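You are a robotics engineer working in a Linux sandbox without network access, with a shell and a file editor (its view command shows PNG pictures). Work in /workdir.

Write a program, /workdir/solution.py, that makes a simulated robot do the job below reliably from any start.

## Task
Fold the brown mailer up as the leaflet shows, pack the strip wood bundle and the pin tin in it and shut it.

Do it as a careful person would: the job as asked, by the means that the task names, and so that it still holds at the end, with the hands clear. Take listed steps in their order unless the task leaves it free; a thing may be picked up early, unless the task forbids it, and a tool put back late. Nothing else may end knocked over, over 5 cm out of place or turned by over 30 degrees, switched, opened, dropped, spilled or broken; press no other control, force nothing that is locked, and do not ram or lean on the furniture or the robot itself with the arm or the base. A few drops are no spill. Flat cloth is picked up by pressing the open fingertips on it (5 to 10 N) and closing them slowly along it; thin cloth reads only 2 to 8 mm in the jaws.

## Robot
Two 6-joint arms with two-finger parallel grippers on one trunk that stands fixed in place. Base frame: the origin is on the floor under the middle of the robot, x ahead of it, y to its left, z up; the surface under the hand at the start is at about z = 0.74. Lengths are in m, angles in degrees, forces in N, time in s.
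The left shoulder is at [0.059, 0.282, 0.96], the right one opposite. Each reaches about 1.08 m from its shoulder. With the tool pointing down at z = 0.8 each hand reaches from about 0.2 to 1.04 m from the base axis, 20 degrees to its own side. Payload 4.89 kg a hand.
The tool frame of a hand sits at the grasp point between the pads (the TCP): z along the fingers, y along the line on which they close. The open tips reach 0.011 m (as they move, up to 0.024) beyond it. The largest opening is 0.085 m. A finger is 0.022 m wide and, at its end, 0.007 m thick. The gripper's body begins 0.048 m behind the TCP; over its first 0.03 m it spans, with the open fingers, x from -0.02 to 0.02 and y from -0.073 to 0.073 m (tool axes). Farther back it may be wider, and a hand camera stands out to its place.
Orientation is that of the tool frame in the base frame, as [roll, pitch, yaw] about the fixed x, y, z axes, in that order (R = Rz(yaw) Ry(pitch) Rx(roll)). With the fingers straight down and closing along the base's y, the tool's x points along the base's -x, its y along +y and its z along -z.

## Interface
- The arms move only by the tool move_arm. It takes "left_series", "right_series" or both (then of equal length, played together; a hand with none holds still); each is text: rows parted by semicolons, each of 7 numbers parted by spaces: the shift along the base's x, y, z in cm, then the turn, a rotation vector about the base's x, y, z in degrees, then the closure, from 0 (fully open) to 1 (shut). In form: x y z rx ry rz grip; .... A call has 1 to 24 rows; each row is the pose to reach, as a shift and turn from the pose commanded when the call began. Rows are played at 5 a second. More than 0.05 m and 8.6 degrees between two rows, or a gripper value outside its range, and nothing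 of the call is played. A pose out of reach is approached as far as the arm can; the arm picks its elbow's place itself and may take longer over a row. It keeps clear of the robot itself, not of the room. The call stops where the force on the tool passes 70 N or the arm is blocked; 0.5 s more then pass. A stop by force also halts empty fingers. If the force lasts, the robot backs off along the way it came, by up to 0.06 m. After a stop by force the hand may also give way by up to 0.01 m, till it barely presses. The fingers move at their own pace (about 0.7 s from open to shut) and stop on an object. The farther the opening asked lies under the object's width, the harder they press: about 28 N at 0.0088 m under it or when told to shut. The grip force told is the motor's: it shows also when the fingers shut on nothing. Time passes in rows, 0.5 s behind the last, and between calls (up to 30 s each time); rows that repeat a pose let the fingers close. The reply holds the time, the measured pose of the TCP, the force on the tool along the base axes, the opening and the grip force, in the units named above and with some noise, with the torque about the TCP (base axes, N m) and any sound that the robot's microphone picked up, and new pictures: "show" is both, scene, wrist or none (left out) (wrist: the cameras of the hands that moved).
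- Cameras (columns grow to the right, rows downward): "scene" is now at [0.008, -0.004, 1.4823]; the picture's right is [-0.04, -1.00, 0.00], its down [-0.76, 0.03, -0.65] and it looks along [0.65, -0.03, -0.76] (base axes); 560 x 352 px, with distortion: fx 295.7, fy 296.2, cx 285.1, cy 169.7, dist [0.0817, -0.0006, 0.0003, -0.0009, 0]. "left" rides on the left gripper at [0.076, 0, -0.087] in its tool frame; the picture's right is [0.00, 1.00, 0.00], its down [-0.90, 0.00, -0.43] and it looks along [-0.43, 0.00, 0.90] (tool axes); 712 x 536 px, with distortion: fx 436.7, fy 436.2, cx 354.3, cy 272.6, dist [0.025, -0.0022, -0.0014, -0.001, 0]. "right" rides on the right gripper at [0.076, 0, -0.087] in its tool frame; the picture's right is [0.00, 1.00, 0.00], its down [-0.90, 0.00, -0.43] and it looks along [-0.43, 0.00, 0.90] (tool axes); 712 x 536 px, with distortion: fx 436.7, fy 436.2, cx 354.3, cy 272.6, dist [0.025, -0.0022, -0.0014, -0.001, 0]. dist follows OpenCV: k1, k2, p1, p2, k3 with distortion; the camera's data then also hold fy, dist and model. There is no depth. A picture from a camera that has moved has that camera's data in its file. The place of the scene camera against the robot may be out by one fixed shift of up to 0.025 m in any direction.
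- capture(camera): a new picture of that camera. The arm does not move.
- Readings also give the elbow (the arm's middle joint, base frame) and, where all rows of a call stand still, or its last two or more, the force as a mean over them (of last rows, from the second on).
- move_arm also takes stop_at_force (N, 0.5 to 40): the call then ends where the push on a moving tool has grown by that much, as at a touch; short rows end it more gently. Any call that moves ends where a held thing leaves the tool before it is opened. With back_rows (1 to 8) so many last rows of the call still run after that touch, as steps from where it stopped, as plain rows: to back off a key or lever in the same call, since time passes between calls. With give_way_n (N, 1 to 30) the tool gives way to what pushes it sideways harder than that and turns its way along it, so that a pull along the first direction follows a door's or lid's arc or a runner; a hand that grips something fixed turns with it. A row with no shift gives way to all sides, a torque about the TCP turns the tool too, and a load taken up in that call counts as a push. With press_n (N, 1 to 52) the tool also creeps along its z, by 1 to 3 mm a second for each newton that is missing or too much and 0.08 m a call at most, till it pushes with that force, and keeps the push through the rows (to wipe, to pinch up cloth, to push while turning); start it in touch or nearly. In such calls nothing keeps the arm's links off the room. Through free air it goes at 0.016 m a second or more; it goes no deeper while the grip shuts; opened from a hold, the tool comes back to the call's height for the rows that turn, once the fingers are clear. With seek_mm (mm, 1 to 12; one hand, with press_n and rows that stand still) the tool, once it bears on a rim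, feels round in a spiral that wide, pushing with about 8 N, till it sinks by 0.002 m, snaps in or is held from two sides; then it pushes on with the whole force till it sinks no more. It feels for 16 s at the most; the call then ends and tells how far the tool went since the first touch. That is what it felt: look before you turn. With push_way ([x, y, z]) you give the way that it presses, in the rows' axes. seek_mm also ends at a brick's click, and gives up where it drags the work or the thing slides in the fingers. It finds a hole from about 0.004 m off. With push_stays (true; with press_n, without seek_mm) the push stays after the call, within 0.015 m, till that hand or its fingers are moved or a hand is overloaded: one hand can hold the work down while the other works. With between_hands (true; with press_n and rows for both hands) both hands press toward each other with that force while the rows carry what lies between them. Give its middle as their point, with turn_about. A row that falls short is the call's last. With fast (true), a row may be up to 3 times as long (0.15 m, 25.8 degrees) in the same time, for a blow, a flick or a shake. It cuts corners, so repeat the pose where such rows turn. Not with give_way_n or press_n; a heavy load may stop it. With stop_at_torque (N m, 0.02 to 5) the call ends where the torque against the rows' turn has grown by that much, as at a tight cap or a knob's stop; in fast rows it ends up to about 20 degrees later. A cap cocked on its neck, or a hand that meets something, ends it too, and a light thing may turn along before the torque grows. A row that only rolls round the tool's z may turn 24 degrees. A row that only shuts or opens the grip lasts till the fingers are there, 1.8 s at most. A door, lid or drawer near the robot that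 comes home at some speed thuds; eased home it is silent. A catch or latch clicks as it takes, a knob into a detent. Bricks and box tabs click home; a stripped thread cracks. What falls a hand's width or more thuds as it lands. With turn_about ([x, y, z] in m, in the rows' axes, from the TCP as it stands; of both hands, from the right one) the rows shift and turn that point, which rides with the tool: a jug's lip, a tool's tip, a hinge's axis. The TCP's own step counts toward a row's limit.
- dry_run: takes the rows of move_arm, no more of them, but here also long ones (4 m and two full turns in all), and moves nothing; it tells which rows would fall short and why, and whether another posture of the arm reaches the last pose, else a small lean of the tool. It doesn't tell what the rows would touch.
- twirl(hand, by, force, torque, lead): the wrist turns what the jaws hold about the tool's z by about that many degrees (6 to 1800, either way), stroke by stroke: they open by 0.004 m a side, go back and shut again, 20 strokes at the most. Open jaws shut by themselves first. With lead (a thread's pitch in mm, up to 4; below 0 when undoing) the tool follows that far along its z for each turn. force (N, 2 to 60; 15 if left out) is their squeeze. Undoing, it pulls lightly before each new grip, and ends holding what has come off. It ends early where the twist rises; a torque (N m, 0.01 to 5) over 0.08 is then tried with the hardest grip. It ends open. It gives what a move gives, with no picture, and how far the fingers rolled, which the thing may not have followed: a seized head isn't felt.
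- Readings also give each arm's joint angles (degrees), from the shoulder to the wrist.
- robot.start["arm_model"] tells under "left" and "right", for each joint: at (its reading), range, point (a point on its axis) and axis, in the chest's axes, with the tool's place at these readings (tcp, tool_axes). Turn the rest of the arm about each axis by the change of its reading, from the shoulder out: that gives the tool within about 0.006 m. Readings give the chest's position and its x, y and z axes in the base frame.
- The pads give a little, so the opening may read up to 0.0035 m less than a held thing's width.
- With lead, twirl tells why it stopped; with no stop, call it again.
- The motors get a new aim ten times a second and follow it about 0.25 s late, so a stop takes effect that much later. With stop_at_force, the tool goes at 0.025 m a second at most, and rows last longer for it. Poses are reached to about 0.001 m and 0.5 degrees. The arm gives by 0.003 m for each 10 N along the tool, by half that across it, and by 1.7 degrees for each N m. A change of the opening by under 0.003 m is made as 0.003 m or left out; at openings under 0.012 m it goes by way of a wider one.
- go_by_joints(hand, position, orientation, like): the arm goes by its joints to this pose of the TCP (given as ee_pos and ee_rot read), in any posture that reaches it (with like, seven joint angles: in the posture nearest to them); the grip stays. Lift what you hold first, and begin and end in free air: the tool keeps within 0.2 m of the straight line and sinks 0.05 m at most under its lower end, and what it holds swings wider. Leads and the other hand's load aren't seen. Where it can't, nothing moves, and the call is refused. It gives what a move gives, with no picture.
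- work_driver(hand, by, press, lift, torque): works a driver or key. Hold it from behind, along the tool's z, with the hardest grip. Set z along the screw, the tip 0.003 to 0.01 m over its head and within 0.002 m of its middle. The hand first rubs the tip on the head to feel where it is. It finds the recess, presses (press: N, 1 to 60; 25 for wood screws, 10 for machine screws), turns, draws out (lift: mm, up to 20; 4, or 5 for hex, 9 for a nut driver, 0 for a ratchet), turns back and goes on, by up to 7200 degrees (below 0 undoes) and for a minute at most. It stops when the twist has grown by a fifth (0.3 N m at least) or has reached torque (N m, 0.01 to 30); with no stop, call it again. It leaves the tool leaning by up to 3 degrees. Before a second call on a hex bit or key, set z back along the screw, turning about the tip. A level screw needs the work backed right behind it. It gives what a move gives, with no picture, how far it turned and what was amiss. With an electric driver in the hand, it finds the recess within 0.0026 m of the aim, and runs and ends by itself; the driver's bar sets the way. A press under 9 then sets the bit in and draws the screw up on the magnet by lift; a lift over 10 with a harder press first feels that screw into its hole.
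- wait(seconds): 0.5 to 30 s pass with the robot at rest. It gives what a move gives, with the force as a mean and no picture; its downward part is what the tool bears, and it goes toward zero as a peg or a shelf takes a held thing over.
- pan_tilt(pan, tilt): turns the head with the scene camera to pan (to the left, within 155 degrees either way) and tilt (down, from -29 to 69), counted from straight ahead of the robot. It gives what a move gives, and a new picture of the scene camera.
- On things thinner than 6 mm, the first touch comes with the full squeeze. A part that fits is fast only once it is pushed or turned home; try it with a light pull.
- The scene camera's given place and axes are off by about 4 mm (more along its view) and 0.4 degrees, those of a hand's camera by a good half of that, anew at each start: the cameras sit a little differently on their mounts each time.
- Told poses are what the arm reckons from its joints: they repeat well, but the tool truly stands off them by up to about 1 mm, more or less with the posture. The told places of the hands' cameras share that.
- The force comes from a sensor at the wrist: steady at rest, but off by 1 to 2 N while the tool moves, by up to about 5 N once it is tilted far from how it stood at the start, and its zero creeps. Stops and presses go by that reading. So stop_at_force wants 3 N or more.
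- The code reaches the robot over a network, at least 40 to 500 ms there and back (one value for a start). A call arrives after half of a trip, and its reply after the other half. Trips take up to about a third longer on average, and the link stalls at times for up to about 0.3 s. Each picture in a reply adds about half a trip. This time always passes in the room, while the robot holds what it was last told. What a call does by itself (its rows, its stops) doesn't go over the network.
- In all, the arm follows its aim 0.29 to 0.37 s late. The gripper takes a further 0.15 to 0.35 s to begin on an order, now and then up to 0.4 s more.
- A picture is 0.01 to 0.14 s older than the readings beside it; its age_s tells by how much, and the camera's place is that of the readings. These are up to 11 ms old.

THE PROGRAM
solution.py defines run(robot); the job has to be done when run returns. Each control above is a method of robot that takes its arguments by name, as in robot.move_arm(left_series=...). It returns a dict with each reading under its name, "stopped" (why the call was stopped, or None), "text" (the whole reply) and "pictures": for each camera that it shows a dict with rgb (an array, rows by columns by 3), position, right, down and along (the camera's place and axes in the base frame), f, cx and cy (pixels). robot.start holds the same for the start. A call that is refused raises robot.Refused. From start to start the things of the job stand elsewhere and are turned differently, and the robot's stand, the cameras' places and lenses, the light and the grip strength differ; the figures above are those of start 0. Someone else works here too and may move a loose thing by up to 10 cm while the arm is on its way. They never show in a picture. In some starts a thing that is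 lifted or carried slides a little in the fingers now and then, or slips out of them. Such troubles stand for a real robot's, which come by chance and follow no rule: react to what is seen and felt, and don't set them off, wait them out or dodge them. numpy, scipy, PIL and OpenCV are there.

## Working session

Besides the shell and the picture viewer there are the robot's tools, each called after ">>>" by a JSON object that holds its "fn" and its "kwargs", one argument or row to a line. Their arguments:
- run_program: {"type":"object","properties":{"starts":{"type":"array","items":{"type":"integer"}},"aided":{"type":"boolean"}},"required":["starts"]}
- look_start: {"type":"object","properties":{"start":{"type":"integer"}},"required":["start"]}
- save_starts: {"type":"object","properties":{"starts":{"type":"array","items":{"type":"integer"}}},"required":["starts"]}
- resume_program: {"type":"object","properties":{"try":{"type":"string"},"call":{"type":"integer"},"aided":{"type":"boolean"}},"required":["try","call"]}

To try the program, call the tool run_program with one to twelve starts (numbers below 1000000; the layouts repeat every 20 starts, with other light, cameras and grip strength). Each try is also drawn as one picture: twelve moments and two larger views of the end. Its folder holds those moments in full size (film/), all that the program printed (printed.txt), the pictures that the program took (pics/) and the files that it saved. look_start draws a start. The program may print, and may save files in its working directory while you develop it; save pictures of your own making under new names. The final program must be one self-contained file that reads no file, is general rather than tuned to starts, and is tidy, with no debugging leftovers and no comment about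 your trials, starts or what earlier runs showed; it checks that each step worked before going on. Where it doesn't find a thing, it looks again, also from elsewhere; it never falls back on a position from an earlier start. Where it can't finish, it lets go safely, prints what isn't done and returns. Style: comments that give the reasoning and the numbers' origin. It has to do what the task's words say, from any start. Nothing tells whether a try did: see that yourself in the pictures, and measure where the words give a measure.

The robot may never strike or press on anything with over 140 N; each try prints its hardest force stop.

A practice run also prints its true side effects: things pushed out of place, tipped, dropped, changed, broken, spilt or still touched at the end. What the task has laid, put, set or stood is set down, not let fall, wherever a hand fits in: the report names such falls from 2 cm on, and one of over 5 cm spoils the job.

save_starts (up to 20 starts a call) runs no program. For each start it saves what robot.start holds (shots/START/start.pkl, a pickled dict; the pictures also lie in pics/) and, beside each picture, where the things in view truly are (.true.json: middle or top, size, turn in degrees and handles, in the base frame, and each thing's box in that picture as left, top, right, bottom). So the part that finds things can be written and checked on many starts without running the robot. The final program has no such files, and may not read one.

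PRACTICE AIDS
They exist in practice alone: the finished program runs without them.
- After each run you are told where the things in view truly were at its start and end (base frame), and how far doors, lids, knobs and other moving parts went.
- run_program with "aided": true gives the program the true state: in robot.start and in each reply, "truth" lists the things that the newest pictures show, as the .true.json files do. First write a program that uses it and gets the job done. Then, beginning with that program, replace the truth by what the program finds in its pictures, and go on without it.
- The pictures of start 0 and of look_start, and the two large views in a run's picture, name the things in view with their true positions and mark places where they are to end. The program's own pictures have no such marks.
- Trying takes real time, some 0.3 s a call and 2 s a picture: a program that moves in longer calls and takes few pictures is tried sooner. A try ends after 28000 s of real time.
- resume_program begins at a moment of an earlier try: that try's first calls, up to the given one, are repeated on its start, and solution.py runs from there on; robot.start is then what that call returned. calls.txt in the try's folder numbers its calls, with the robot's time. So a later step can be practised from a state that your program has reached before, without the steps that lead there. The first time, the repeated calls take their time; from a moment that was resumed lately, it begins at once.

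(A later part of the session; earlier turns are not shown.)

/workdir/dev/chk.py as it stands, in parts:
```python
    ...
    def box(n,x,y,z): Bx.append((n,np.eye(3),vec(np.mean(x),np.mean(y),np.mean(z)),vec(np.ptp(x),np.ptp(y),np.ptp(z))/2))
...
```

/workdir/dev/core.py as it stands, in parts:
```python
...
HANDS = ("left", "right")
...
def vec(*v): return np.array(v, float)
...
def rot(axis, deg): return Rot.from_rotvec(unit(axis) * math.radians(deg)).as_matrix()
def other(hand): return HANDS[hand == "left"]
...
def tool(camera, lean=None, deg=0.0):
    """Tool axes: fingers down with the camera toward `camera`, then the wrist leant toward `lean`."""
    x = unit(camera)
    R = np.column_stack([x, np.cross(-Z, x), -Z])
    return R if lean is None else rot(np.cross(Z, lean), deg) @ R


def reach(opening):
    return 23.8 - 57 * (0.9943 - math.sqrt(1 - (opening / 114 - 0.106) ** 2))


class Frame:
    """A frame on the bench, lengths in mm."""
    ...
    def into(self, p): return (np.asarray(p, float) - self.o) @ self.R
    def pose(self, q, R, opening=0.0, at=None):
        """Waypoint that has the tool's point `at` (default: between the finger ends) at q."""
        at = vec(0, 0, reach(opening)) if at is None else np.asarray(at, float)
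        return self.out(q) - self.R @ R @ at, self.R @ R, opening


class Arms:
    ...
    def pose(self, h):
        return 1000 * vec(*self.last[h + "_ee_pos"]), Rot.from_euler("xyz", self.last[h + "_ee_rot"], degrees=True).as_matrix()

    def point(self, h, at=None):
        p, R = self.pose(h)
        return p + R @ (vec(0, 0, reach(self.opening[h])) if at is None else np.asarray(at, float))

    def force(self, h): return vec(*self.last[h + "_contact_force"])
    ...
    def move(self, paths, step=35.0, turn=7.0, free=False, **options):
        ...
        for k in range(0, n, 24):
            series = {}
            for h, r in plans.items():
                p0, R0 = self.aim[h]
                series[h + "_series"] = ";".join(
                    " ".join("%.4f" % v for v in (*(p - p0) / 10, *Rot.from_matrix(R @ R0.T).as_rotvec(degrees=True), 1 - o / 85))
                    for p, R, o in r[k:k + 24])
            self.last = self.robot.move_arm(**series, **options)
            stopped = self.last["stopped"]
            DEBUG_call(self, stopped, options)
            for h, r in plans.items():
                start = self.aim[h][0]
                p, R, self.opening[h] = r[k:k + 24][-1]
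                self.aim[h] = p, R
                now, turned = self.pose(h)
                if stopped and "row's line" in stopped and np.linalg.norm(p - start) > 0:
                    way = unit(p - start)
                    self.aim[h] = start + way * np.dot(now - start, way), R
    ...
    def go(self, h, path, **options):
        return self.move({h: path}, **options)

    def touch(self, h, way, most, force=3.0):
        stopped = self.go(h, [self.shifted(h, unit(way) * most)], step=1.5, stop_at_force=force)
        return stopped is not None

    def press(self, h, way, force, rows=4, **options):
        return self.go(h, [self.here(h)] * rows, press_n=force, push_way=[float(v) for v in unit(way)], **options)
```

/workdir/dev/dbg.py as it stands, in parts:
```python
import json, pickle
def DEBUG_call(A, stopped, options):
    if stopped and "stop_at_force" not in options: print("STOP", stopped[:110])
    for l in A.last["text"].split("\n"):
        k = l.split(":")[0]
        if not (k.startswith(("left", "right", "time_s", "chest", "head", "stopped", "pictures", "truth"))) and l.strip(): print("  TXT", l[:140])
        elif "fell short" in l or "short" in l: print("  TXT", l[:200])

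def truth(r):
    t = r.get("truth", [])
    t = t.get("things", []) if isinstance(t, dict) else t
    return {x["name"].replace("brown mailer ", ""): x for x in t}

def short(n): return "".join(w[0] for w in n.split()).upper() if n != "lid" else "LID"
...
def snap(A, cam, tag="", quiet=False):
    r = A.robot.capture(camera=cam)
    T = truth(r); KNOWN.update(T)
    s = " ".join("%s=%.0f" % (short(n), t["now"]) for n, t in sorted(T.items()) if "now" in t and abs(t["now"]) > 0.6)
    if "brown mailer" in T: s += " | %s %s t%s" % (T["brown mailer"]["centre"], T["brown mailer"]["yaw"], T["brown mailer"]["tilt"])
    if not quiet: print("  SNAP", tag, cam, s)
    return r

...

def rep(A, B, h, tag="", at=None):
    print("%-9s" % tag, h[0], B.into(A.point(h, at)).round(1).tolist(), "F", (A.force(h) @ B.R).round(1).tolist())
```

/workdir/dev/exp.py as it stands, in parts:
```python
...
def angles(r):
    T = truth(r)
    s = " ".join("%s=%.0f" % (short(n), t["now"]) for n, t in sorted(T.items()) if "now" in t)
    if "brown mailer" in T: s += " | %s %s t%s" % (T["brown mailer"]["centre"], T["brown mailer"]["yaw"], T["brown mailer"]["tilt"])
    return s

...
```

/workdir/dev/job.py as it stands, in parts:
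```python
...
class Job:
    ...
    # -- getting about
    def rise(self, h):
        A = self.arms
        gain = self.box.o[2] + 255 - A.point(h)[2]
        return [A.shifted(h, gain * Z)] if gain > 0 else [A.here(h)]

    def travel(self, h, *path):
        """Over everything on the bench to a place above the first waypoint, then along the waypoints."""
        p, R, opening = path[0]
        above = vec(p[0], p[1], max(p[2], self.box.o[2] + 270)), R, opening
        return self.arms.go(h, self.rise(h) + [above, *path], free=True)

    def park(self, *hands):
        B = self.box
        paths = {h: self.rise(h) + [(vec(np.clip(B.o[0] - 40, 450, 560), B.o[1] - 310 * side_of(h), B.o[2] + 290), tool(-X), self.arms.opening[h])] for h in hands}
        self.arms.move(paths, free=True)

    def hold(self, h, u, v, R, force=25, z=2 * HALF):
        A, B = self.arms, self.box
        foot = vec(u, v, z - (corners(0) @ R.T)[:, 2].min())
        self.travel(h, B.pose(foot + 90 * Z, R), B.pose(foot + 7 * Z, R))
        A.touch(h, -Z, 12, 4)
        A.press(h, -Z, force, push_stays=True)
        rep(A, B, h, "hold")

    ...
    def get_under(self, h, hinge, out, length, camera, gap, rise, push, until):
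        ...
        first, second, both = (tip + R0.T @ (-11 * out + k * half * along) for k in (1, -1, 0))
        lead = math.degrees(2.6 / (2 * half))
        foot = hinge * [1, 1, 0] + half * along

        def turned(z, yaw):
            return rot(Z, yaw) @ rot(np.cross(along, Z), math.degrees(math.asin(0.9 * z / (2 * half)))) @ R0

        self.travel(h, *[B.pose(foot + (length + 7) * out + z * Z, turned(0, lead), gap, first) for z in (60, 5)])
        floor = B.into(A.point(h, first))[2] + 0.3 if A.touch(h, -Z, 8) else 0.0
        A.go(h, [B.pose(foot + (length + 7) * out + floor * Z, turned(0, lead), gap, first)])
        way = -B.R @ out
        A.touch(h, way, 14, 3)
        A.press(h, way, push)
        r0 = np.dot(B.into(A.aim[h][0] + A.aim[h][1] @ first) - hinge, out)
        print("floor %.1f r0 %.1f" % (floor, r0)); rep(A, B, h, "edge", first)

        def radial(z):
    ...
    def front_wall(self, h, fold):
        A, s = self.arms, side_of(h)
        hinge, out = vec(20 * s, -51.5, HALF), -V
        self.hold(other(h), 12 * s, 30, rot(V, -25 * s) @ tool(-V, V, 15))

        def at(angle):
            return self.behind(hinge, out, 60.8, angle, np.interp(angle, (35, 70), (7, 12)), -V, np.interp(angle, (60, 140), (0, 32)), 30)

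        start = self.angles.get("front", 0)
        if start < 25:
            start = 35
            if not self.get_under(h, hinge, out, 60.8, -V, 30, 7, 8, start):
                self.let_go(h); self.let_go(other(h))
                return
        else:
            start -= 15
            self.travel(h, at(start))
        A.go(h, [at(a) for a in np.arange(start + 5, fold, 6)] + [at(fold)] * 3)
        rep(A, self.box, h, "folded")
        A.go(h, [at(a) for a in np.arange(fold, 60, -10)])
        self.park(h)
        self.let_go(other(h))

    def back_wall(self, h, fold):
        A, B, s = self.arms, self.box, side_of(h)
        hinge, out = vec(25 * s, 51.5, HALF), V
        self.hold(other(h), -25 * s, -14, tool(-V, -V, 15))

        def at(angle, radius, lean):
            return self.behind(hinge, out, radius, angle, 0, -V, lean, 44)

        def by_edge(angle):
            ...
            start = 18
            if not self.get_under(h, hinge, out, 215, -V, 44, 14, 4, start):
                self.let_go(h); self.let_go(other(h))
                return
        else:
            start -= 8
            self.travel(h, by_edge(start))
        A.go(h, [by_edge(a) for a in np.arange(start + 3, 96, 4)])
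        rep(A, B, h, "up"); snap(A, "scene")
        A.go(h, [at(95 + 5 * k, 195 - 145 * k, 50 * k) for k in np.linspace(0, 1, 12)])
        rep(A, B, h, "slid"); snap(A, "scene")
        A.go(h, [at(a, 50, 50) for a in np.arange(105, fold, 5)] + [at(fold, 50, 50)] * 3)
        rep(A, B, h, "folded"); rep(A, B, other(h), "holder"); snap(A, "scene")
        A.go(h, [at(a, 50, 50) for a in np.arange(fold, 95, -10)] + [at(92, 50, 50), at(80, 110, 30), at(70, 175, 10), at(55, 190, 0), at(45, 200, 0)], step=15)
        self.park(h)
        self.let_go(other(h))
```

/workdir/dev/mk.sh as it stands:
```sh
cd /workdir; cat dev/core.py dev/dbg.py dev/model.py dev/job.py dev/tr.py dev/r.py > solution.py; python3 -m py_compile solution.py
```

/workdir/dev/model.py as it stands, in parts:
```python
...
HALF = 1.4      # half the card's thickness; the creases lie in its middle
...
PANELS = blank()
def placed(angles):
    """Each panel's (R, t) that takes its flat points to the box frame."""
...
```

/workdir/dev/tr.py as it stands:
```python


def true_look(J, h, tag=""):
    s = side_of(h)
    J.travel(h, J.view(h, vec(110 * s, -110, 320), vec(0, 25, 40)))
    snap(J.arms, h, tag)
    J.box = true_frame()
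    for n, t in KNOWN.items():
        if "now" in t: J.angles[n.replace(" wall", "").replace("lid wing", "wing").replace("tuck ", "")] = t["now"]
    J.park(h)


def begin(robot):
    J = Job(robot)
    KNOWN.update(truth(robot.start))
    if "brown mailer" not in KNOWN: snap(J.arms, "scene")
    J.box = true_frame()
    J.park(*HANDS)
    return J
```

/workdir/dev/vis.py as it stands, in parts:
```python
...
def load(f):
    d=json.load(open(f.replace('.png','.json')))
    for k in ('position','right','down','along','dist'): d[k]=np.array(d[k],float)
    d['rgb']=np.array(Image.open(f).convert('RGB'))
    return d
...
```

```bash
cd /workdir; python3 - <<'E'
import re
s=open('dev/dbg.py').read()
s=s.replace('"pictures", "truth"))','"pictures", "truth", "stops so"))').replace('''        elif "fell short" in l or "short" in l: print("  TXT", l[:200])''','''        elif "short" in l: print("  TXT", l[:150])''')
s=s.replace('''def rep(A, B, h, tag="", at=None):
    print("%-9s" % tag, h[0], B.into(A.point(h, at)).round(1).tolist(), "F", (A.force(h) @ B.R).round(1).tolist())''','''def hinges(r, only=None):
    return " ".join("%s=%.0f" % (short(n), t["now"]) for n, t in sorted(truth(r).items()) if "now" in t and abs(t["now"]) > 0.6 and (only is None or any(o in n for o in only)))
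WATCH = None
def rep(A, B, h, tag="", at=None):
    print("%-7s" % tag, h[0], "%.1f %.1f %.1f" % tuple(B.into(A.point(h, at))), "F %.1f %.1f %.1f" % tuple(A.force(h) @ B.R), hinges(A.last, WATCH))''')
open('dev/dbg.py','w').write(s)
E
cat > dev/r.py <<'E'

def trial(J, h, dz, push, rise, diag, mode, rows=4):
    A, B = J.arms, J.box
    hinge, out, length, camera, gap = vec(20, -51.5, HALF), -V, 60.8, -V, 30
    R0 = tool(camera); along = np.cross(Z, out); half = gap / 2 + 3.5; tip = vec(0, 0, reach(gap))
    first, second, both = (tip + R0.T @ (-11 * out + k * half * along) for k in (1, -1, 0))
    lead = math.degrees(2.6 / (2 * half)); foot = hinge * [1, 1, 0] + half * along
    def turned(z, yaw): return rot(Z, yaw) @ rot(np.cross(along, Z), math.degrees(math.asin(0.9 * z / (2 * half)))) @ R0
    def st(p):
        q = B.into(A.point(h, p)); a = B.into(A.aim[h][0] + A.aim[h][1] @ p); F = A.force(h) @ B.R
        T = truth(A.last).get("front wall", {}).get("now", -99)
        return "[%.1f %.1f|%.1f %.1f|F %.1f %.1f|%.1f] " % (q[1], q[2], a[1], a[2], F[1], F[2], T)
    A.go(h, [B.pose(foot + (length + 7) * out + z * Z, turned(0, lead), gap, first) for z in (25, 5)], free=True)
    A.touch(h, -Z, 8)
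    s = "dz %.1f N %d rise %d diag %.1f %s\n T" % (dz, push, rise, diag, mode) + st(first)
    floor = B.into(A.point(h, first))[2] + dz
    A.go(h, [B.pose(foot + (length + 7) * out + floor * Z, turned(0, lead), gap, first)]); s += "up" + st(first)
    way = -B.R @ out
    A.touch(h, way, 14, 3); s += "E" + st(first)
    A.press(h, way - diag * Z, push, rows); s += "P" + st(first)
    r0 = np.dot(B.into(A.aim[h][0] + A.aim[h][1] @ first) - hinge, out)
    def radial(z): return r0 - length + math.sqrt(length ** 2 - z ** 2) + HALF * z / length
    opt = dict(press_n=push, push_way=list(way)) if mode == "f" else {}
    path = [B.pose(foot + radial(z) * out + (floor + z) * Z, turned(z, lead), gap, first) for z in np.linspace(0, rise, 6)[1:]]
    A.go(h, path, **opt); s += "\n L" + st(first)
    q = B.into(A.aim[h][0] + A.aim[h][1] @ first)
    path = [B.pose(q, turned(rise, yaw), gap, first) for yaw in (lead / 2, 0)]
    q = B.into(path[-1][0] + path[-1][1] @ second)
    path += [B.pose(q, turned(rise, yaw), gap, second) for yaw in (-lead / 2, -lead)]
    A.go(h, path, **opt); s += "S" + st(second)
    q = B.into(A.aim[h][0] + A.aim[h][1] @ second)
    A.go(h, [B.pose(q, turned(z, -lead), gap, second) for z in (rise / 2, 0)] + [B.pose(q, R0, gap, second)], **opt); s += "V" + st(both)
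    print(s)
    A.go(h, [B.pose(foot + (length + 7) * out + 4 * Z, R0, gap, first)], step=5)
    A.go(h, [B.pose(foot + (length + 7) * out + 20 * Z, R0, gap, first), B.pose(foot + (length - 8) * out + 20 * Z, R0, gap, first), B.pose(foot + (length - 8) * out + 2.5 * Z, R0, gap, first)])


def run(robot):
    J = begin(robot)
    J.hold("left", 12, 30, rot(V, -25) @ tool(-V, V, 15))
    J.travel("right", J.box.pose(vec(20, -130, 60), tool(-V), 30))
    snap(J.arms, "right")
    for a in ((0.3, 8, 7, 0, "f"), (0.0, 10, 7, 0, "f", 8), (0.3, 10, 7, 0.3, "f", 8), (0.3, 12, 5, 0, "p", 8), (0.7, 10, 7, 0, "f", 8)):
        trial(J, "right", *a)
E
sh dev/mk.sh
```

```text
(no output)
```

>>> {"fn": "run_program", "kwargs": {
  "starts": [4],
  "aided": true
}}

```text
start 4: the program ran to its end; ended at 93 s after 56 calls; force stops 0; side effects: mailer is still touched; mailer front is still touched; picture: runs/013_start4/film.png
truly, at the start (base frame, m): brown mailer middle [0.635, -0.137, 0.741], turned -92.0 degrees; strip wood bundle middle [0.724, 0.182, 0.749], turned 26.0 degrees; brown mailer inside top [0.639, -0.137, 0.743], turned -92.0 degrees; pin tin middle [0.698, -0.461, 0.749], turned -95.0 degrees; brown mailer left inner wall middle [0.643, 0.056, 0.741], turned to -0.0 degrees (shut 90.0, open 0.0); brown mailer left wall top middle [0.641, 0.023, 0.741], turned to -0.0 degrees (shut 90.0, open 0.0); brown mailer left outer wall middle [0.64, -0.011, 0.741], turned to -0.0 degrees (shut 90.0, open 0.0); brown mailer left back ear middle [0.72, -0.025, 0.741], turned to 0.0 degrees (shut 90.0, open 0.0); brown mailer left front ear middle [0.559, -0.019, 0.741], turned to -0.0 degrees (shut 90.0, open 0.0); brown mailer right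 inner wall middle [0.628, -0.33, 0.741], turned to -0.0 degrees (shut 90.0, open 0.0); brown mailer right wall top middle [0.63, -0.298, 0.741], turned to -0.0 degrees (shut 90.0, open 0.0); brown mailer right outer wall middle [0.631, -0.264, 0.741], turned to -0.0 degrees (shut 90.0, open 0.0); brown mailer left lid wing middle [0.802, -0.037, 0.741], turned to 0.0 degrees (shut 90.0, open 0.0); brown mailer right front ear middle [0.551, -0.249, 0.741], turned to -0.0 degrees (shut 90.0, open 0.0); brown mailer right back ear middle [0.712, -0.255, 0.741], turned to 0.0 degrees (shut 90.0, open 0.0); brown mailer back wall middle [0.718, -0.14, 0.741], turned to -0.0 degrees (shut 90.0, open 0.0)
truly, at the end (base frame, m): brown mailer middle [0.643, -0.139, 0.741], turned -90.0 degrees; strip wood bundle middle [0.724, 0.182, 0.749], turned 26.0 degrees; brown mailer inside top [0.647, -0.139, 0.743], turned -90.0 degrees; brown mailer front wall middle [0.561, -0.139, 0.741], turned to -0.0 degrees (shut 90.0, open 0.0); brown mailer back wall middle [0.725, -0.139, 0.742], turned to 0.0 degrees (shut 90.0, open 0.0); brown mailer right front ear middle [0.562, -0.253, 0.742], turned to 0.0 degrees (shut 90.0, open 0.0); brown mailer left back ear middle [0.724, -0.024, 0.742], turned to 0.1 degrees (shut 90.0, open 0.0); brown mailer lid middle [0.805, -0.139, 0.742], turned to -0.0 degrees (shut 90.0, open 0.0); brown mailer right outer wall middle [0.643, -0.265, 0.742], turned to 0.0 degrees (shut 90.0, open 0.0); brown mailer left outer wall middle [0.643, -0.012, 0.742], turned to 0.1 degrees (shut 90.0, open 0.0); brown mailer left front ear middle [0.562, -0.024, 0.742], turned to 0.0 degrees (shut 90.0, open 0.0); brown mailer left wall top middle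 [0.643, 0.022, 0.742], turned to -0.0 degrees (shut 90.0, open 0.0); brown mailer left lid wing middle [0.805, -0.032, 0.742], turned to 0.0 degrees (shut 90.0, open 0.0); brown mailer left inner wall middle [0.643, 0.055, 0.742], turned to -0.0 degrees (shut 90.0, open 0.0); brown mailer tuck flap middle [0.882, -0.139, 0.742], turned to 0.0 degrees (shut 90.0, open 0.0); leaflet middle [1.023, -0.033, 0.873], turned -78.0 degrees
truly, parts that move: brown mailer left inner wall turns from 90 (shut) to 0 (open) degrees: -0 at the start, -0 to -0 on the way, -0 at the end; brown mailer left wall top turns from 90 (shut) to 0 (open) degrees: -0 at the start, -0 to -0 on the way, -0 at the end; brown mailer left outer wall turns from 90 (shut) to 0 (open) degrees: -0 at the start, -0 to 0.1 on the way, 0.1 at the end; brown mailer left back ear turns from 90 (shut) to 0 (open) degrees: 0 at the start, 0 to 0.1 on the way, 0.1 at the end; brown mailer left front ear turns from 90 (shut) to 0 (open) degrees: -0 at the start, -0 to -0 on the way, 0 at the end; brown mailer right inner wall turns from 90 (shut) to 0 (open) degrees: -0 at the start, -0 to -0 on the way, -0 at the end; brown mailer right wall top turns from 90 (shut) to 0 (open) degrees: -0 at the start, -0 to -0 on the way, -0 at the end; brown mailer right outer wall turns from 90 (shut) to 0 (open) degrees: -0 at the start, -0 to -0 on the way, 0 at the end
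hold    l 12.0 30.1 5.8 F -4.1 -6.5 24.9 
  SNAP  right  | [0.636, -0.137, 0.741] -92.0 t0
dz 0.3 N 8 rise 7 diag 0.0 f
 T[-119.9 0.2|-119.5 0.2|F 0.2 0.1|-0.0] up[-119.1 0.3|-119.3 0.5|F 0.0 0.0|-0.0] E[-118.3 0.5|-118.3 0.5|F 0.6 -0.4|-0.0] P[-110.3 0.0|-109.3 0.5|F -5.1 0.2|-0.0] 
 L[-109.2 6.3|-108.0 7.5|F -7.0 0.4|5.9] S[-106.7 0.1|-106.4 1.2|F -1.9 -1.0|5.8] V[-107.4 0.1|-105.8 1.2|F -9.2 0.2|-0.0] 
dz 0.0 N 10 rise 7 diag 0.0 f
 T[-118.0 0.2|-118.5 0.2|F 0.4 -0.2|-0.0] up[-117.9 0.3|-119.3 0.2|F 0.5 -0.5|-0.0] E[-116.9 0.3|-116.9 0.2|F 0.3 -0.3|-0.0] P[-107.4 -0.1|-105.8 0.2|F -8.7 0.6|0.0] 
 L[-106.8 6.4|-105.1 7.2|F -9.3 2.1|6.0] S[-104.6 0.1|-103.8 0.9|F -4.5 0.0|6.1] V[-105.5 -0.0|-103.6 0.9|F -10.7 1.7|0.2] 
dz 0.3 N 10 rise 7 diag 0.3 f
 T[-116.1 0.1|-117.7 0.1|F 0.6 0.2|-0.0] up[-117.3 0.4|-119.3 0.4|F 0.8 -0.2|-0.0] E[-105.9 0.4|-106.0 0.4|F 0.2 -0.4|0.1] P[-105.5 -0.0|-103.9 -0.2|F -8.3 3.4|-0.0] 
 L[-105.3 6.2|-103.3 7.4|F -10.1 1.9|5.8] S[-103.1 0.2|-102.3 1.1|F -4.8 0.2|5.9] V[-104.3 0.1|-102.2 1.1|F -12.5 1.8|0.2] 
dz 0.3 N 12 rise 5 diag 0.0 p
 T[-116.6 0.1|-117.9 0.1|F 0.6 -0.5|-0.0] up[-117.2 0.4|-119.3 0.4|F 1.1 -0.8|-0.0] E[-107.0 0.4|-107.0 0.4|F 0.8 -0.5|-0.0] P[-104.5 0.4|-102.2 0.4|F -12.1 4.7|-0.0] 
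 L[-104.1 4.6|-102.2 5.4|F -11.6 1.4|3.6] S[-102.1 0.1|-102.2 0.9|F -7.0 1.0|3.8] V[-104.1 0.0|-102.2 0.9|F -10.3 1.4|0.7] 
dz 0.7 N 10 rise 7 diag 0.0 f
 T[-116.7 0.2|-117.9 0.2|F 0.5 0.0|0.1] up[-118.1 0.4|-119.3 0.9|F 0.7 -0.6|0.1] E[-104.4 0.6|-105.3 0.9|F -0.5 -0.8|0.1] P[-104.2 0.5|-102.5 0.9|F -9.5 1.6|-0.0] 
 L[-103.8 6.3|-102.3 7.9|F -8.3 -0.7|5.5] S[-102.0 0.2|-100.9 1.6|F -5.9 -0.2|5.5] V[-102.8 -0.1|-100.9 1.6|F -11.2 0.1|3.7]
```

```bash
cd /workdir; sed -n 34,42p runs/012_start4/calls.txt | cut -c1-300; grep -n "reach" runs/012_start4/printed.txt; python3 - <<'E'
import json,glob
for i in range(20):
    L=None
    for f in glob.glob(f'shots/{i}/pics/*.true.json'):
        for t in json.load(open(f))['things']:
            if t['name']=='leaflet': L=t
            if t['name']=='brown mailer': m=t
    print(i,m['centre'][:2],m['yaw'],L and (L['centre'],L['yaw'],L.get('size')))
E
```

```text
34 89.8 s capture
35 92.3 s move_arm
36 96.7 s move_arm
37 99.5 s move_arm
38 101.0 s move_arm
39 105.4 s move_arm
40 107.3 s move_arm
41 108.8 s move_arm
42 111.5 s move_arm
27:  TXT right hand out of reach, approached as far as the arm can: row 14 (row 14: joint 3 at its end (1 is at the shoulder); short by 0.005 m and 0.0 degrees)
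0 [0.615, 0.001] -133.0 None
1 [0.487, -0.027] -107.0 None
2 [0.632, -0.118] -107.0 None
3 [0.637, -0.011] -114.0 None
4 [0.635, -0.137] -92.0 None
5 [0.632, -0.063] -102.0 None
6 [0.479, 0.011] -108.0 ([0.89, -0.097, 0.873], -96.0, [0.42, 0.193, 0.265])
7 [0.534, -0.075] -94.0 ([0.935, -0.037, 0.873], -94.0, [0.42, 0.193, 0.265])
8 [0.645, -0.105] -117.0 None
9 [0.499, -0.092] -131.0 ([0.89, 0.035, 0.873], -84.0, [0.42, 0.193, 0.265])
10 [0.698, 0.056] -131.0 None
11 [0.55, -0.004] -115.0 None
12 [0.428, -0.107] -125.0 ([0.849, -0.181, 0.873], -109.0, [0.42, 0.193, 0.265])
13 [0.592, -0.023] -120.0 None
14 [0.428, -0.046] -94.0 None
15 [0.538, -0.083] -93.0 None
16 [0.538, -0.011] -100.0 None
17 [0.595, -0.174] -100.0 None
18 [0.58, -0.063] -55.0 None
19 [0.527, -0.079] -65.0 None
```

View /workdir/runs/012_start4/film.png

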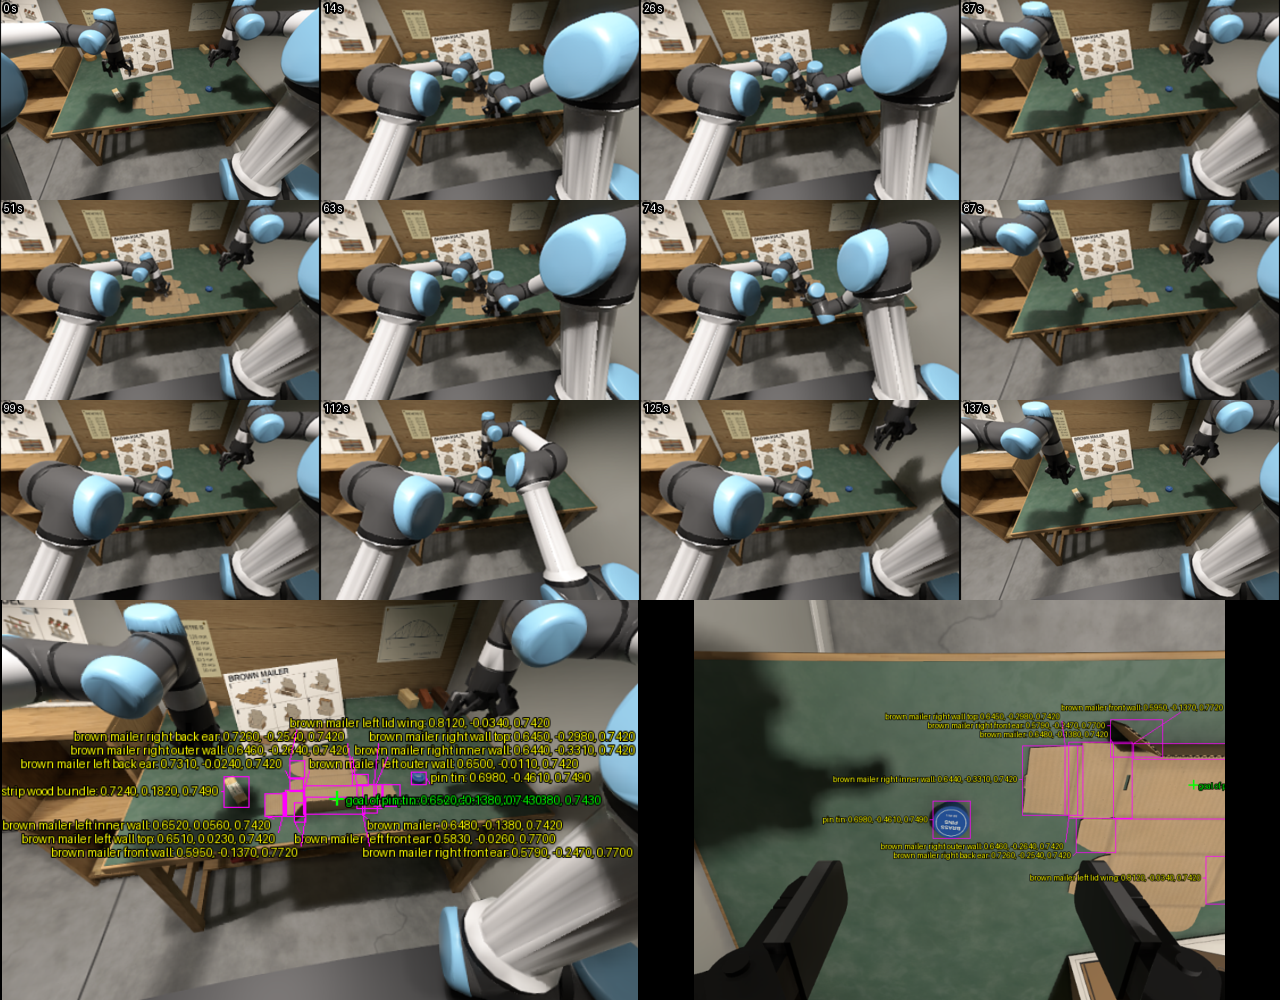

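```bash
cd /workdir
python3 - <<'E'
s=open('dev/core.py').read()
s=s.replace('''            stopped = self.last["stopped"]
''','''            stopped = self.last["stopped"] or ("out of reach" if "out of reach" in self.last["text"] else None)
''')
s=s.replace('''            DEBUG_call(self, stopped, options)''','''            DEBUG_call(self, stopped, options, plans, k)''')
open('dev/core.py','w').write(s)
s=open('dev/dbg.py').read()
s=s.replace('''def DEBUG_call(A, stopped, options):''','''TRACE = []
def DEBUG_call(A, stopped, options, plans, k):
    TRACE.append((A.last["time_s"], {h: r[k:k + 24] for h, r in plans.items()}, stopped, {h: (A.last[h + "_joint angles"]) for h in HANDS}))
    pickle.dump(TRACE, open("trace.pkl", "wb"))''')
open('dev/dbg.py','w').write(s)
s=open('dev/job.py').read()
s=s.replace('''        gain = self.box.o[2] + 255 - A.point(h)[2]
''','''        gain = self.headroom() - A.point(h)[2]
''')
s=s.replace('''    def rise(self, h):''','''    def headroom(self):
        """A height at which the finger ends pass over the mailer as it now stands."""
        tops = [(vec(*[(u, v, HALF) for u, v in PANELS[name][3]]) @ R.T + t)[:, 2].max() for name, (R, t) in placed(self.angles).items()]
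        return self.box.o[2] + max(*tops, 62) + 35

    def rise(self, h):''')
s=s.replace('max(p[2], self.box.o[2] + 270)','max(p[2], self.headroom() + 20)')
s=s.replace('hinge, out = vec(20 * s, -51.5, HALF), -V','hinge, out = vec(45 * s, -51.5, HALF), -V')
s=s.replace('self.hold(other(h), 12 * s, 30,','self.hold(other(h), 35 * s, 30,')
s=s.replace('[2] + 0.3 if A.touch(h, -Z, 8) else 0.0','[2] + 0.5 if A.touch(h, -Z, 8) else 0.0')
s=s.replace('''        A.touch(h, way, 14, 3)
        A.press(h, way, push)''','''        A.touch(h, way, 14, 3)
        A.press(h, way, push, 6)''')
s=s.replace('''        A.go(h, [at(a) for a in np.arange(fold, 60, -10)])
        self.park(h)''','''        A.go(h, [at(a) for a in np.arange(fold, 60, -10)])
        self.angles["front"] = 90
        self.park(h)''')
s=s.replace('''at(45, 200, 0)], step=15)
''','''at(45, 200, 0)], step=15)
        self.angles.update(back=90, lid=-20)
''')
s=s.replace('''    def back_wall(self''','''    def pull(self, h, by):
        A, B, R = self.arms, self.box, tool(-V, V, 8)
        self.travel(h, B.pose(vec(0, -28, 9), R))
        A.go(h, [B.pose(vec(0, -39 - by, 9), R), B.pose(vec(0, -32 - by, 9), R)], step=8)
        self.box = Frame(B.out(-by * V), B.yaw)

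    def back_wall(self''')
s=s.replace('; snap(A, "scene")','')
s=s.replace('self.get_under(h, hinge, out, 60.8, -V, 30, 7, 8, start)','self.get_under(h, hinge, out, 60.8, -V, 30, 7, 9, start)')
open('dev/job.py','w').write(s)
E
cat > dev/r.py <<'E'

def run(robot):
    J = begin(robot)
    J.front_wall("right", 150)
    true_look(J, "right")
    if 50 < J.angles["front"] < 87:
        J.front_wall("right", min(162, 150 + (90 - J.angles["front"]) / 0.66))
    J.pull("right", 30)
    true_look(J, "right")
    snap(J.arms, "scene", quiet=True)
    J.back_wall("right", 153)
    true_look(J, "right")
E
sh dev/mk.sh
```

```text
(no output)
```

>>> {"fn": "run_program", "kwargs": {
  "starts": [4,14],
  "aided": true
}}

```text
start 4: the program ran to its end; ended at 143 s after 53 calls; force stops 0; side effects: none; picture: runs/014_start4/film.png
truly, at the start (base frame, m): brown mailer middle [0.635, -0.137, 0.741], turned -92.0 degrees; strip wood bundle middle [0.724, 0.182, 0.749], turned 26.0 degrees; brown mailer inside top [0.639, -0.137, 0.743], turned -92.0 degrees; pin tin middle [0.698, -0.461, 0.749], turned -95.0 degrees; brown mailer left inner wall middle [0.643, 0.056, 0.741], turned to -0.0 degrees (shut 90.0, open 0.0); brown mailer left wall top middle [0.641, 0.023, 0.741], turned to -0.0 degrees (shut 90.0, open 0.0); brown mailer left outer wall middle [0.64, -0.011, 0.741], turned to -0.0 degrees (shut 90.0, open 0.0); brown mailer left back ear middle [0.72, -0.025, 0.741], turned to 0.0 degrees (shut 90.0, open 0.0); brown mailer left front ear middle [0.559, -0.019, 0.741], turned to -0.0 degrees (shut 90.0, open 0.0); brown mailer right inner wall middle [0.628, -0.33, 0.741], turned to -0.0 degrees (shut 90.0, open 0.0);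 brown mailer right wall top middle [0.63, -0.298, 0.741], turned to -0.0 degrees (shut 90.0, open 0.0); brown mailer right outer wall middle [0.631, -0.264, 0.741], turned to -0.0 degrees (shut 90.0, open 0.0); brown mailer left lid wing middle [0.802, -0.037, 0.741], turned to 0.0 degrees (shut 90.0, open 0.0); brown mailer right front ear middle [0.551, -0.249, 0.741], turned to -0.0 degrees (shut 90.0, open 0.0); brown mailer right back ear middle [0.712, -0.255, 0.741], turned to 0.0 degrees (shut 90.0, open 0.0); brown mailer back wall middle [0.718, -0.14, 0.741], turned to -0.0 degrees (shut 90.0, open 0.0)
truly, at the end (base frame, m): brown mailer middle [0.613, -0.137, 0.752], turned -92.0 degrees; strip wood bundle middle [0.724, 0.182, 0.749], turned 26.0 degrees; brown mailer inside top [0.618, -0.137, 0.753], turned -92.0 degrees; pin tin middle [0.698, -0.461, 0.749], turned -95.0 degrees; brown mailer left inner wall middle [0.62, 0.056, 0.752], turned to 0.0 degrees (shut 90.0, open 0.0); brown mailer left front ear middle [0.559, -0.022, 0.791], turned to -19.6 degrees (shut 90.0, open 0.0); brown mailer right inner wall middle [0.607, -0.33, 0.752], turned to 0.0 degrees (shut 90.0, open 0.0); brown mailer right front ear middle [0.552, -0.249, 0.791], turned to -19.6 degrees (shut 90.0, open 0.0); brown mailer left wall top middle [0.619, 0.023, 0.752], turned to 0.0 degrees (shut 90.0, open 0.0); brown mailer right wall top middle [0.608, -0.297, 0.752], turned to -0.0 degrees (shut 90.0, open 0.0); brown mailer left outer wall middle [0.618, -0.011, 0.752], turned to 0.0 degrees (shut 90.0, open 0.0); brown mailer right outer wall middle [0.609, -0.264, 0.752], turned to 0.0 degrees (shut 90.0, open 0.0); brown mailer right back ear middle [0.689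, -0.255, 0.742], turned to 0.1 degrees (shut 90.0, open 0.0); brown mailer left back ear middle [0.697, -0.025, 0.742], turned to 0.0 degrees (shut 90.0, open 0.0); brown mailer front wall middle [0.563, -0.136, 0.792], turned to 79.3 degrees (shut 90.0, open 0.0); brown mailer right lid wing middle [0.769, -0.249, 0.757], turned to 0.0 degrees (shut 90.0, open 0.0)
truly, parts that move: brown mailer left inner wall turns from 90 (shut) to 0 (open) degrees: -0 at the start, -0 to -0 on the way, 0 at the end; brown mailer left wall top turns from 90 (shut) to 0 (open) degrees: -0 at the start, -0 to -0 on the way, 0 at the end; brown mailer left outer wall turns from 90 (shut) to 0 (open) degrees: -0 at the start, -0 to 1.2 on the way, 0 at the end; brown mailer left back ear turns from 90 (shut) to 0 (open) degrees: 0 at the start, 0 to 0 on the way, 0 at the end; brown mailer left front ear turns from 90 (shut) to 0 (open) degrees: -0 at the start, -38 to -0 on the way, -19.6 at the end; brown mailer right inner wall turns from 90 (shut) to 0 (open) degrees: -0 at the start, -0 to -0 on the way, 0 at the end; brown mailer right wall top turns from 90 (shut) to 0 (open) degrees: -0 at the start, -0 to -0 on the way, -0 at the end; brown mailer right outer wall turns from 90 (shut) to 0 (open) degrees: -0 at the start, -0 to 1.2 on the way, 0 at the end
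hold    l 34.7 29.7 5.8 F -5.0 -7.1 24.1 
floor 0.8 r0 56.7
edge    r 63.8 -109.6 -0.0 F 1.6 -8.0 1.7 
under   r 45.2 -102.6 27.7 F -0.5 -8.9 -1.4 BW=6 FW=16 LOW=1 ROW=1
   r 51.1 expected 49.8
folded  r 44.9 -18.6 24.7 F 1.1 -6.3 10.0 FW=143 LFE=-18 RFE=-18
  SNAP  right FW=75 LFE=-5 RFE=-5 | [0.638, -0.138, 0.741] -92.0 t0
hold    l 35.2 30.6 5.9 F -5.1 -7.0 24.5 FW=75 LFE=-5 RFE=-5
folded  r 44.5 -17.2 21.9 F 1.3 -11.5 22.7 FW=150 LFE=-38 RFE=-38
STOP stopped in row 5 (right hand): the held thing left the tool; the commanded pose is now the measured one
  SNAP  right FW=79 LFE=-20 RFE=-20 | [0.612, -0.137, 0.742] -92.0 t0
hold    l -24.7 -13.6 5.6 F -4.9 -5.6 23.9 FW=79 LFE=-20 RFE=-20
floor 0.4 r0 214.8
edge    r -0.9 267.0 -0.1 F 0.2 3.6 0.8 FW=79 LFE=-20 RFE=-20
under   r 24.8 259.2 54.0 F 0.4 5.6 -0.1 BW=9 FW=79 LFE=-20 LID=8 RFE=-20 TF=3
   r 207.7 expected 204.5
up      r 24.6 53.0 195.0 F -0.4 0.7 -0.7 BW=10 FW=79 LFE=-20 LID=18 RFE=-20
slid    r 24.9 50.5 41.3 F -1.7 4.3 -1.4 BW=10 FW=79 LFE=-20 LID=18 RFE=-20 TF=1
folded  r 24.9 14.7 16.2 F -1.5 3.9 -0.6 BW=10 FW=79 LFE=-20 LID=18 RFE=-20
holder  l -24.2 -13.4 5.6 F -4.3 -5.5 26.0 BW=10 FW=79 LFE=-20 LID=18 RFE=-20
  SNAP  right BW=11 FW=79 LFE=-20 LID=18 RFE=-20 | [0.613, -0.137, 0.752] -92.0 t11

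start 14: the program ran to its end; ended at 141 s after 53 calls; force stops 0; side effects: none; picture: runs/014_start14/film.png
truly, at the start (base frame, m): brown mailer middle [0.428, -0.046, 0.741], turned -94.0 degrees; strip wood bundle middle [0.559, 0.225, 0.749], turned -21.0 degrees; brown mailer inside top [0.432, -0.046, 0.743], turned -94.0 degrees; pin tin middle [0.482, -0.398, 0.749], turned -116.0 degrees; brown mailer left back ear middle [0.516, 0.064, 0.741], turned to 0.0 degrees (shut 90.0, open 0.0); brown mailer left lid wing middle [0.597, 0.05, 0.741], turned to 0.0 degrees (shut 90.0, open 0.0); brown mailer left wall top middle [0.439, 0.114, 0.741], turned to -0.0 degrees (shut 90.0, open 0.0); brown mailer left inner wall middle [0.441, 0.147, 0.741], turned to -0.0 degrees (shut 90.0, open 0.0); brown mailer left outer wall middle [0.436, 0.081, 0.741], turned to -0.0 degrees (shut 90.0, open 0.0); brown mailer back wall middle [0.51, -0.051, 0.741], turned to -0.0 degrees (shut 90.0, open 0.0); brown mailer lid middle [0.59, -0.057, 0.741], turned to -0.0 degrees (shut 90.0, open 0.0); brown mailer left front ear middle [0.355, 0.075, 0.741], turned to -0.0 degrees (shut 90.0, open 0.0); brown mailer tuck flap middle [0.666, -0.062, 0.741], turned to -0.0 degrees (shut 90.0, open 0.0); brown mailer right inner wall middle [0.414, -0.239, 0.741], turned to -0.0 degrees (shut 90.0, open 0.0); brown mailer right lid wing middle [0.582, -0.163, 0.741], turned to 0.0 degrees (shut 90.0, open 0.0); brown mailer right back ear middle [0.5, -0.166, 0.741], turned to 0.0 degrees (shut 90.0, open 0.0)
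truly, at the end (base frame, m): brown mailer middle [0.404, -0.045, 0.741], turned -94.0 degrees; strip wood bundle middle [0.559, 0.225, 0.749], turned -21.0 degrees; brown mailer inside top [0.408, -0.045, 0.743], turned -94.0 degrees; pin tin middle [0.482, -0.398, 0.749], turned -116.0 degrees; brown mailer right lid wing middle [0.49, -0.157, 0.818], turned to -13.7 degrees (shut 90.0, open 0.0); brown mailer left lid wing middle [0.504, 0.055, 0.818], turned to -13.6 degrees (shut 90.0, open 0.0); brown mailer left inner wall middle [0.417, 0.148, 0.742], turned to 0.0 degrees (shut 90.0, open 0.0); brown mailer right inner wall middle [0.391, -0.238, 0.742], turned to 0.0 degrees (shut 90.0, open 0.0); brown mailer left wall top middle [0.415, 0.115, 0.742], turned to 0.0 degrees (shut 90.0, open 0.0); brown mailer right wall top middle [0.393, -0.205, 0.742], turned to 0.0 degrees (shut 90.0, open 0.0); brown mailer right back ear middle [0.473, -0.165, 0.755], turned to 0.0 degrees (shut 90.0, open 0.0); brown mailer left front ear middle [0.346, 0.072, 0.769], turned to -24.8 degrees (shut 90.0, open 0.0); brown mailer tuck flap middle [0.486, -0.05, 0.887], turned to -46.5 degrees (shut 90.0, open 0.0); brown mailer left back ear middle [0.489, 0.065, 0.755], turned to 0.0 degrees (shut 90.0, open 0.0); brown mailer left outer wall middle [0.412, 0.081, 0.742], turned to 0.0 degrees (shut 90.0, open 0.0); brown mailer right outer wall middle [0.395, -0.171, 0.742], turned to 0.0 degrees (shut 90.0, open 0.0)
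truly, parts that move: brown mailer left back ear turns from 90 (shut) to 0 (open) degrees: 0 at the start, 0 to 0 on the way, 0 at the end; brown mailer left lid wing turns from 90 (shut) to 0 (open) degrees: 0 at the start, -25.4 to 0 on the way, -13.6 at the end; brown mailer left wall top turns from 90 (shut) to 0 (open) degrees: -0 at the start, -0 to -0 on the way, 0 at the end; brown mailer left inner wall turns from 90 (shut) to 0 (open) degrees: -0 at the start, -0 to -0 on the way, 0 at the end; brown mailer left outer wall turns from 90 (shut) to 0 (open) degrees: -0 at the start, -0 to 1.3 on the way, 0 at the end; brown mailer back wall turns from 90 (shut) to 0 (open) degrees: -0 at the start, -0 to 65.3 on the way, 27.2 at the end; brown mailer lid turns from 90 (shut) to 0 (open) degrees: -0 at the start, -0 to 148.9 on the way, 83.6 at the end; brown mailer left front ear turns from 90 (shut) to 0 (open) degrees: -0 at the start, -42.5 to -0 on the way, -24.8 at the end
hold    l 34.3 30.4 5.3 F -1.5 -6.8 25.9 
floor 0.4 r0 58.6
edge    r 63.8 -111.5 -0.2 F 1.5 -7.4 0.1 
under   r 45.5 -105.0 27.2 F 1.1 -8.7 -1.5 BW=7 FW=13 LOW=1 ROW=1
   r 53.5 expected 49.8
folded  r 44.5 -18.7 24.9 F 0.3 -4.7 10.6 FW=144 LFE=-19 RFE=-19
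  SNAP  right FW=75 LFE=-6 RFE=-6 | [0.429, -0.046, 0.742] -94.0 t0
hold    l 35.3 30.2 5.5 F -1.2 -5.5 23.7 FW=75 LFE=-6 RFE=-6
folded  r 44.6 -18.1 20.8 F 0.3 -10.5 23.1 FW=151 LFE=-42 RFE=-42
STOP stopped in row 6 (right hand): the held thing left the tool; the commanded pose is now the measured one
  SNAP  right FW=80 LFE=-25 RFE=-25 | [0.404, -0.044, 0.742] -94.0 t0
hold    l -25.1 -13.3 5.2 F -4.3 -3.0 23.5 FW=80 LFE=-25 RFE=-25
floor -0.3 r0 214.6
edge    r -0.3 266.7 -0.3 F -0.2 3.5 -0.3 FW=80 LFE=-25 RFE=-25
under   r 25.2 256.4 54.0 F 0.2 3.4 -0.3 BW=10 FW=80 LFE=-25 LID=9 RFE=-25 TF=3
   r 204.9 expected 204.5
up      r 25.2 53.2 196.6 F -0.4 0.4 0.1 BW=65 FW=80 LFE=-25 LID=38 RFE=-25 TF=5
slid    r 25.0 52.8 50.3 F 2.4 2.7 24.0 BW=7 FW=80 LFE=-25 LLW=-4 LID=141 RLW=-4 TF=-1
folded  r 25.2 22.1 35.5 F 2.2 11.6 56.6 BW=51 FW=80 LFE=-25 LLW=-25 LID=149 RFE=-25 RLW=-26 TF=-101
holder  l -24.9 -13.4 5.0 F -4.4 -1.0 23.7 BW=51 FW=80 LFE=-25 LLW=-25 LID=149 RFE=-25 RLW=-26 TF=-101
STOP stopped in row 9 (right hand): the held thing left the tool; the commanded pose is now the measured one
  SNAP  right BW=27 FW=80 LFE=-25 LLW=-14 LID=84 RFE=-25 RLW=-14 TF=-46 | [0.404, -0.045, 0.741] -94.0 t0
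```

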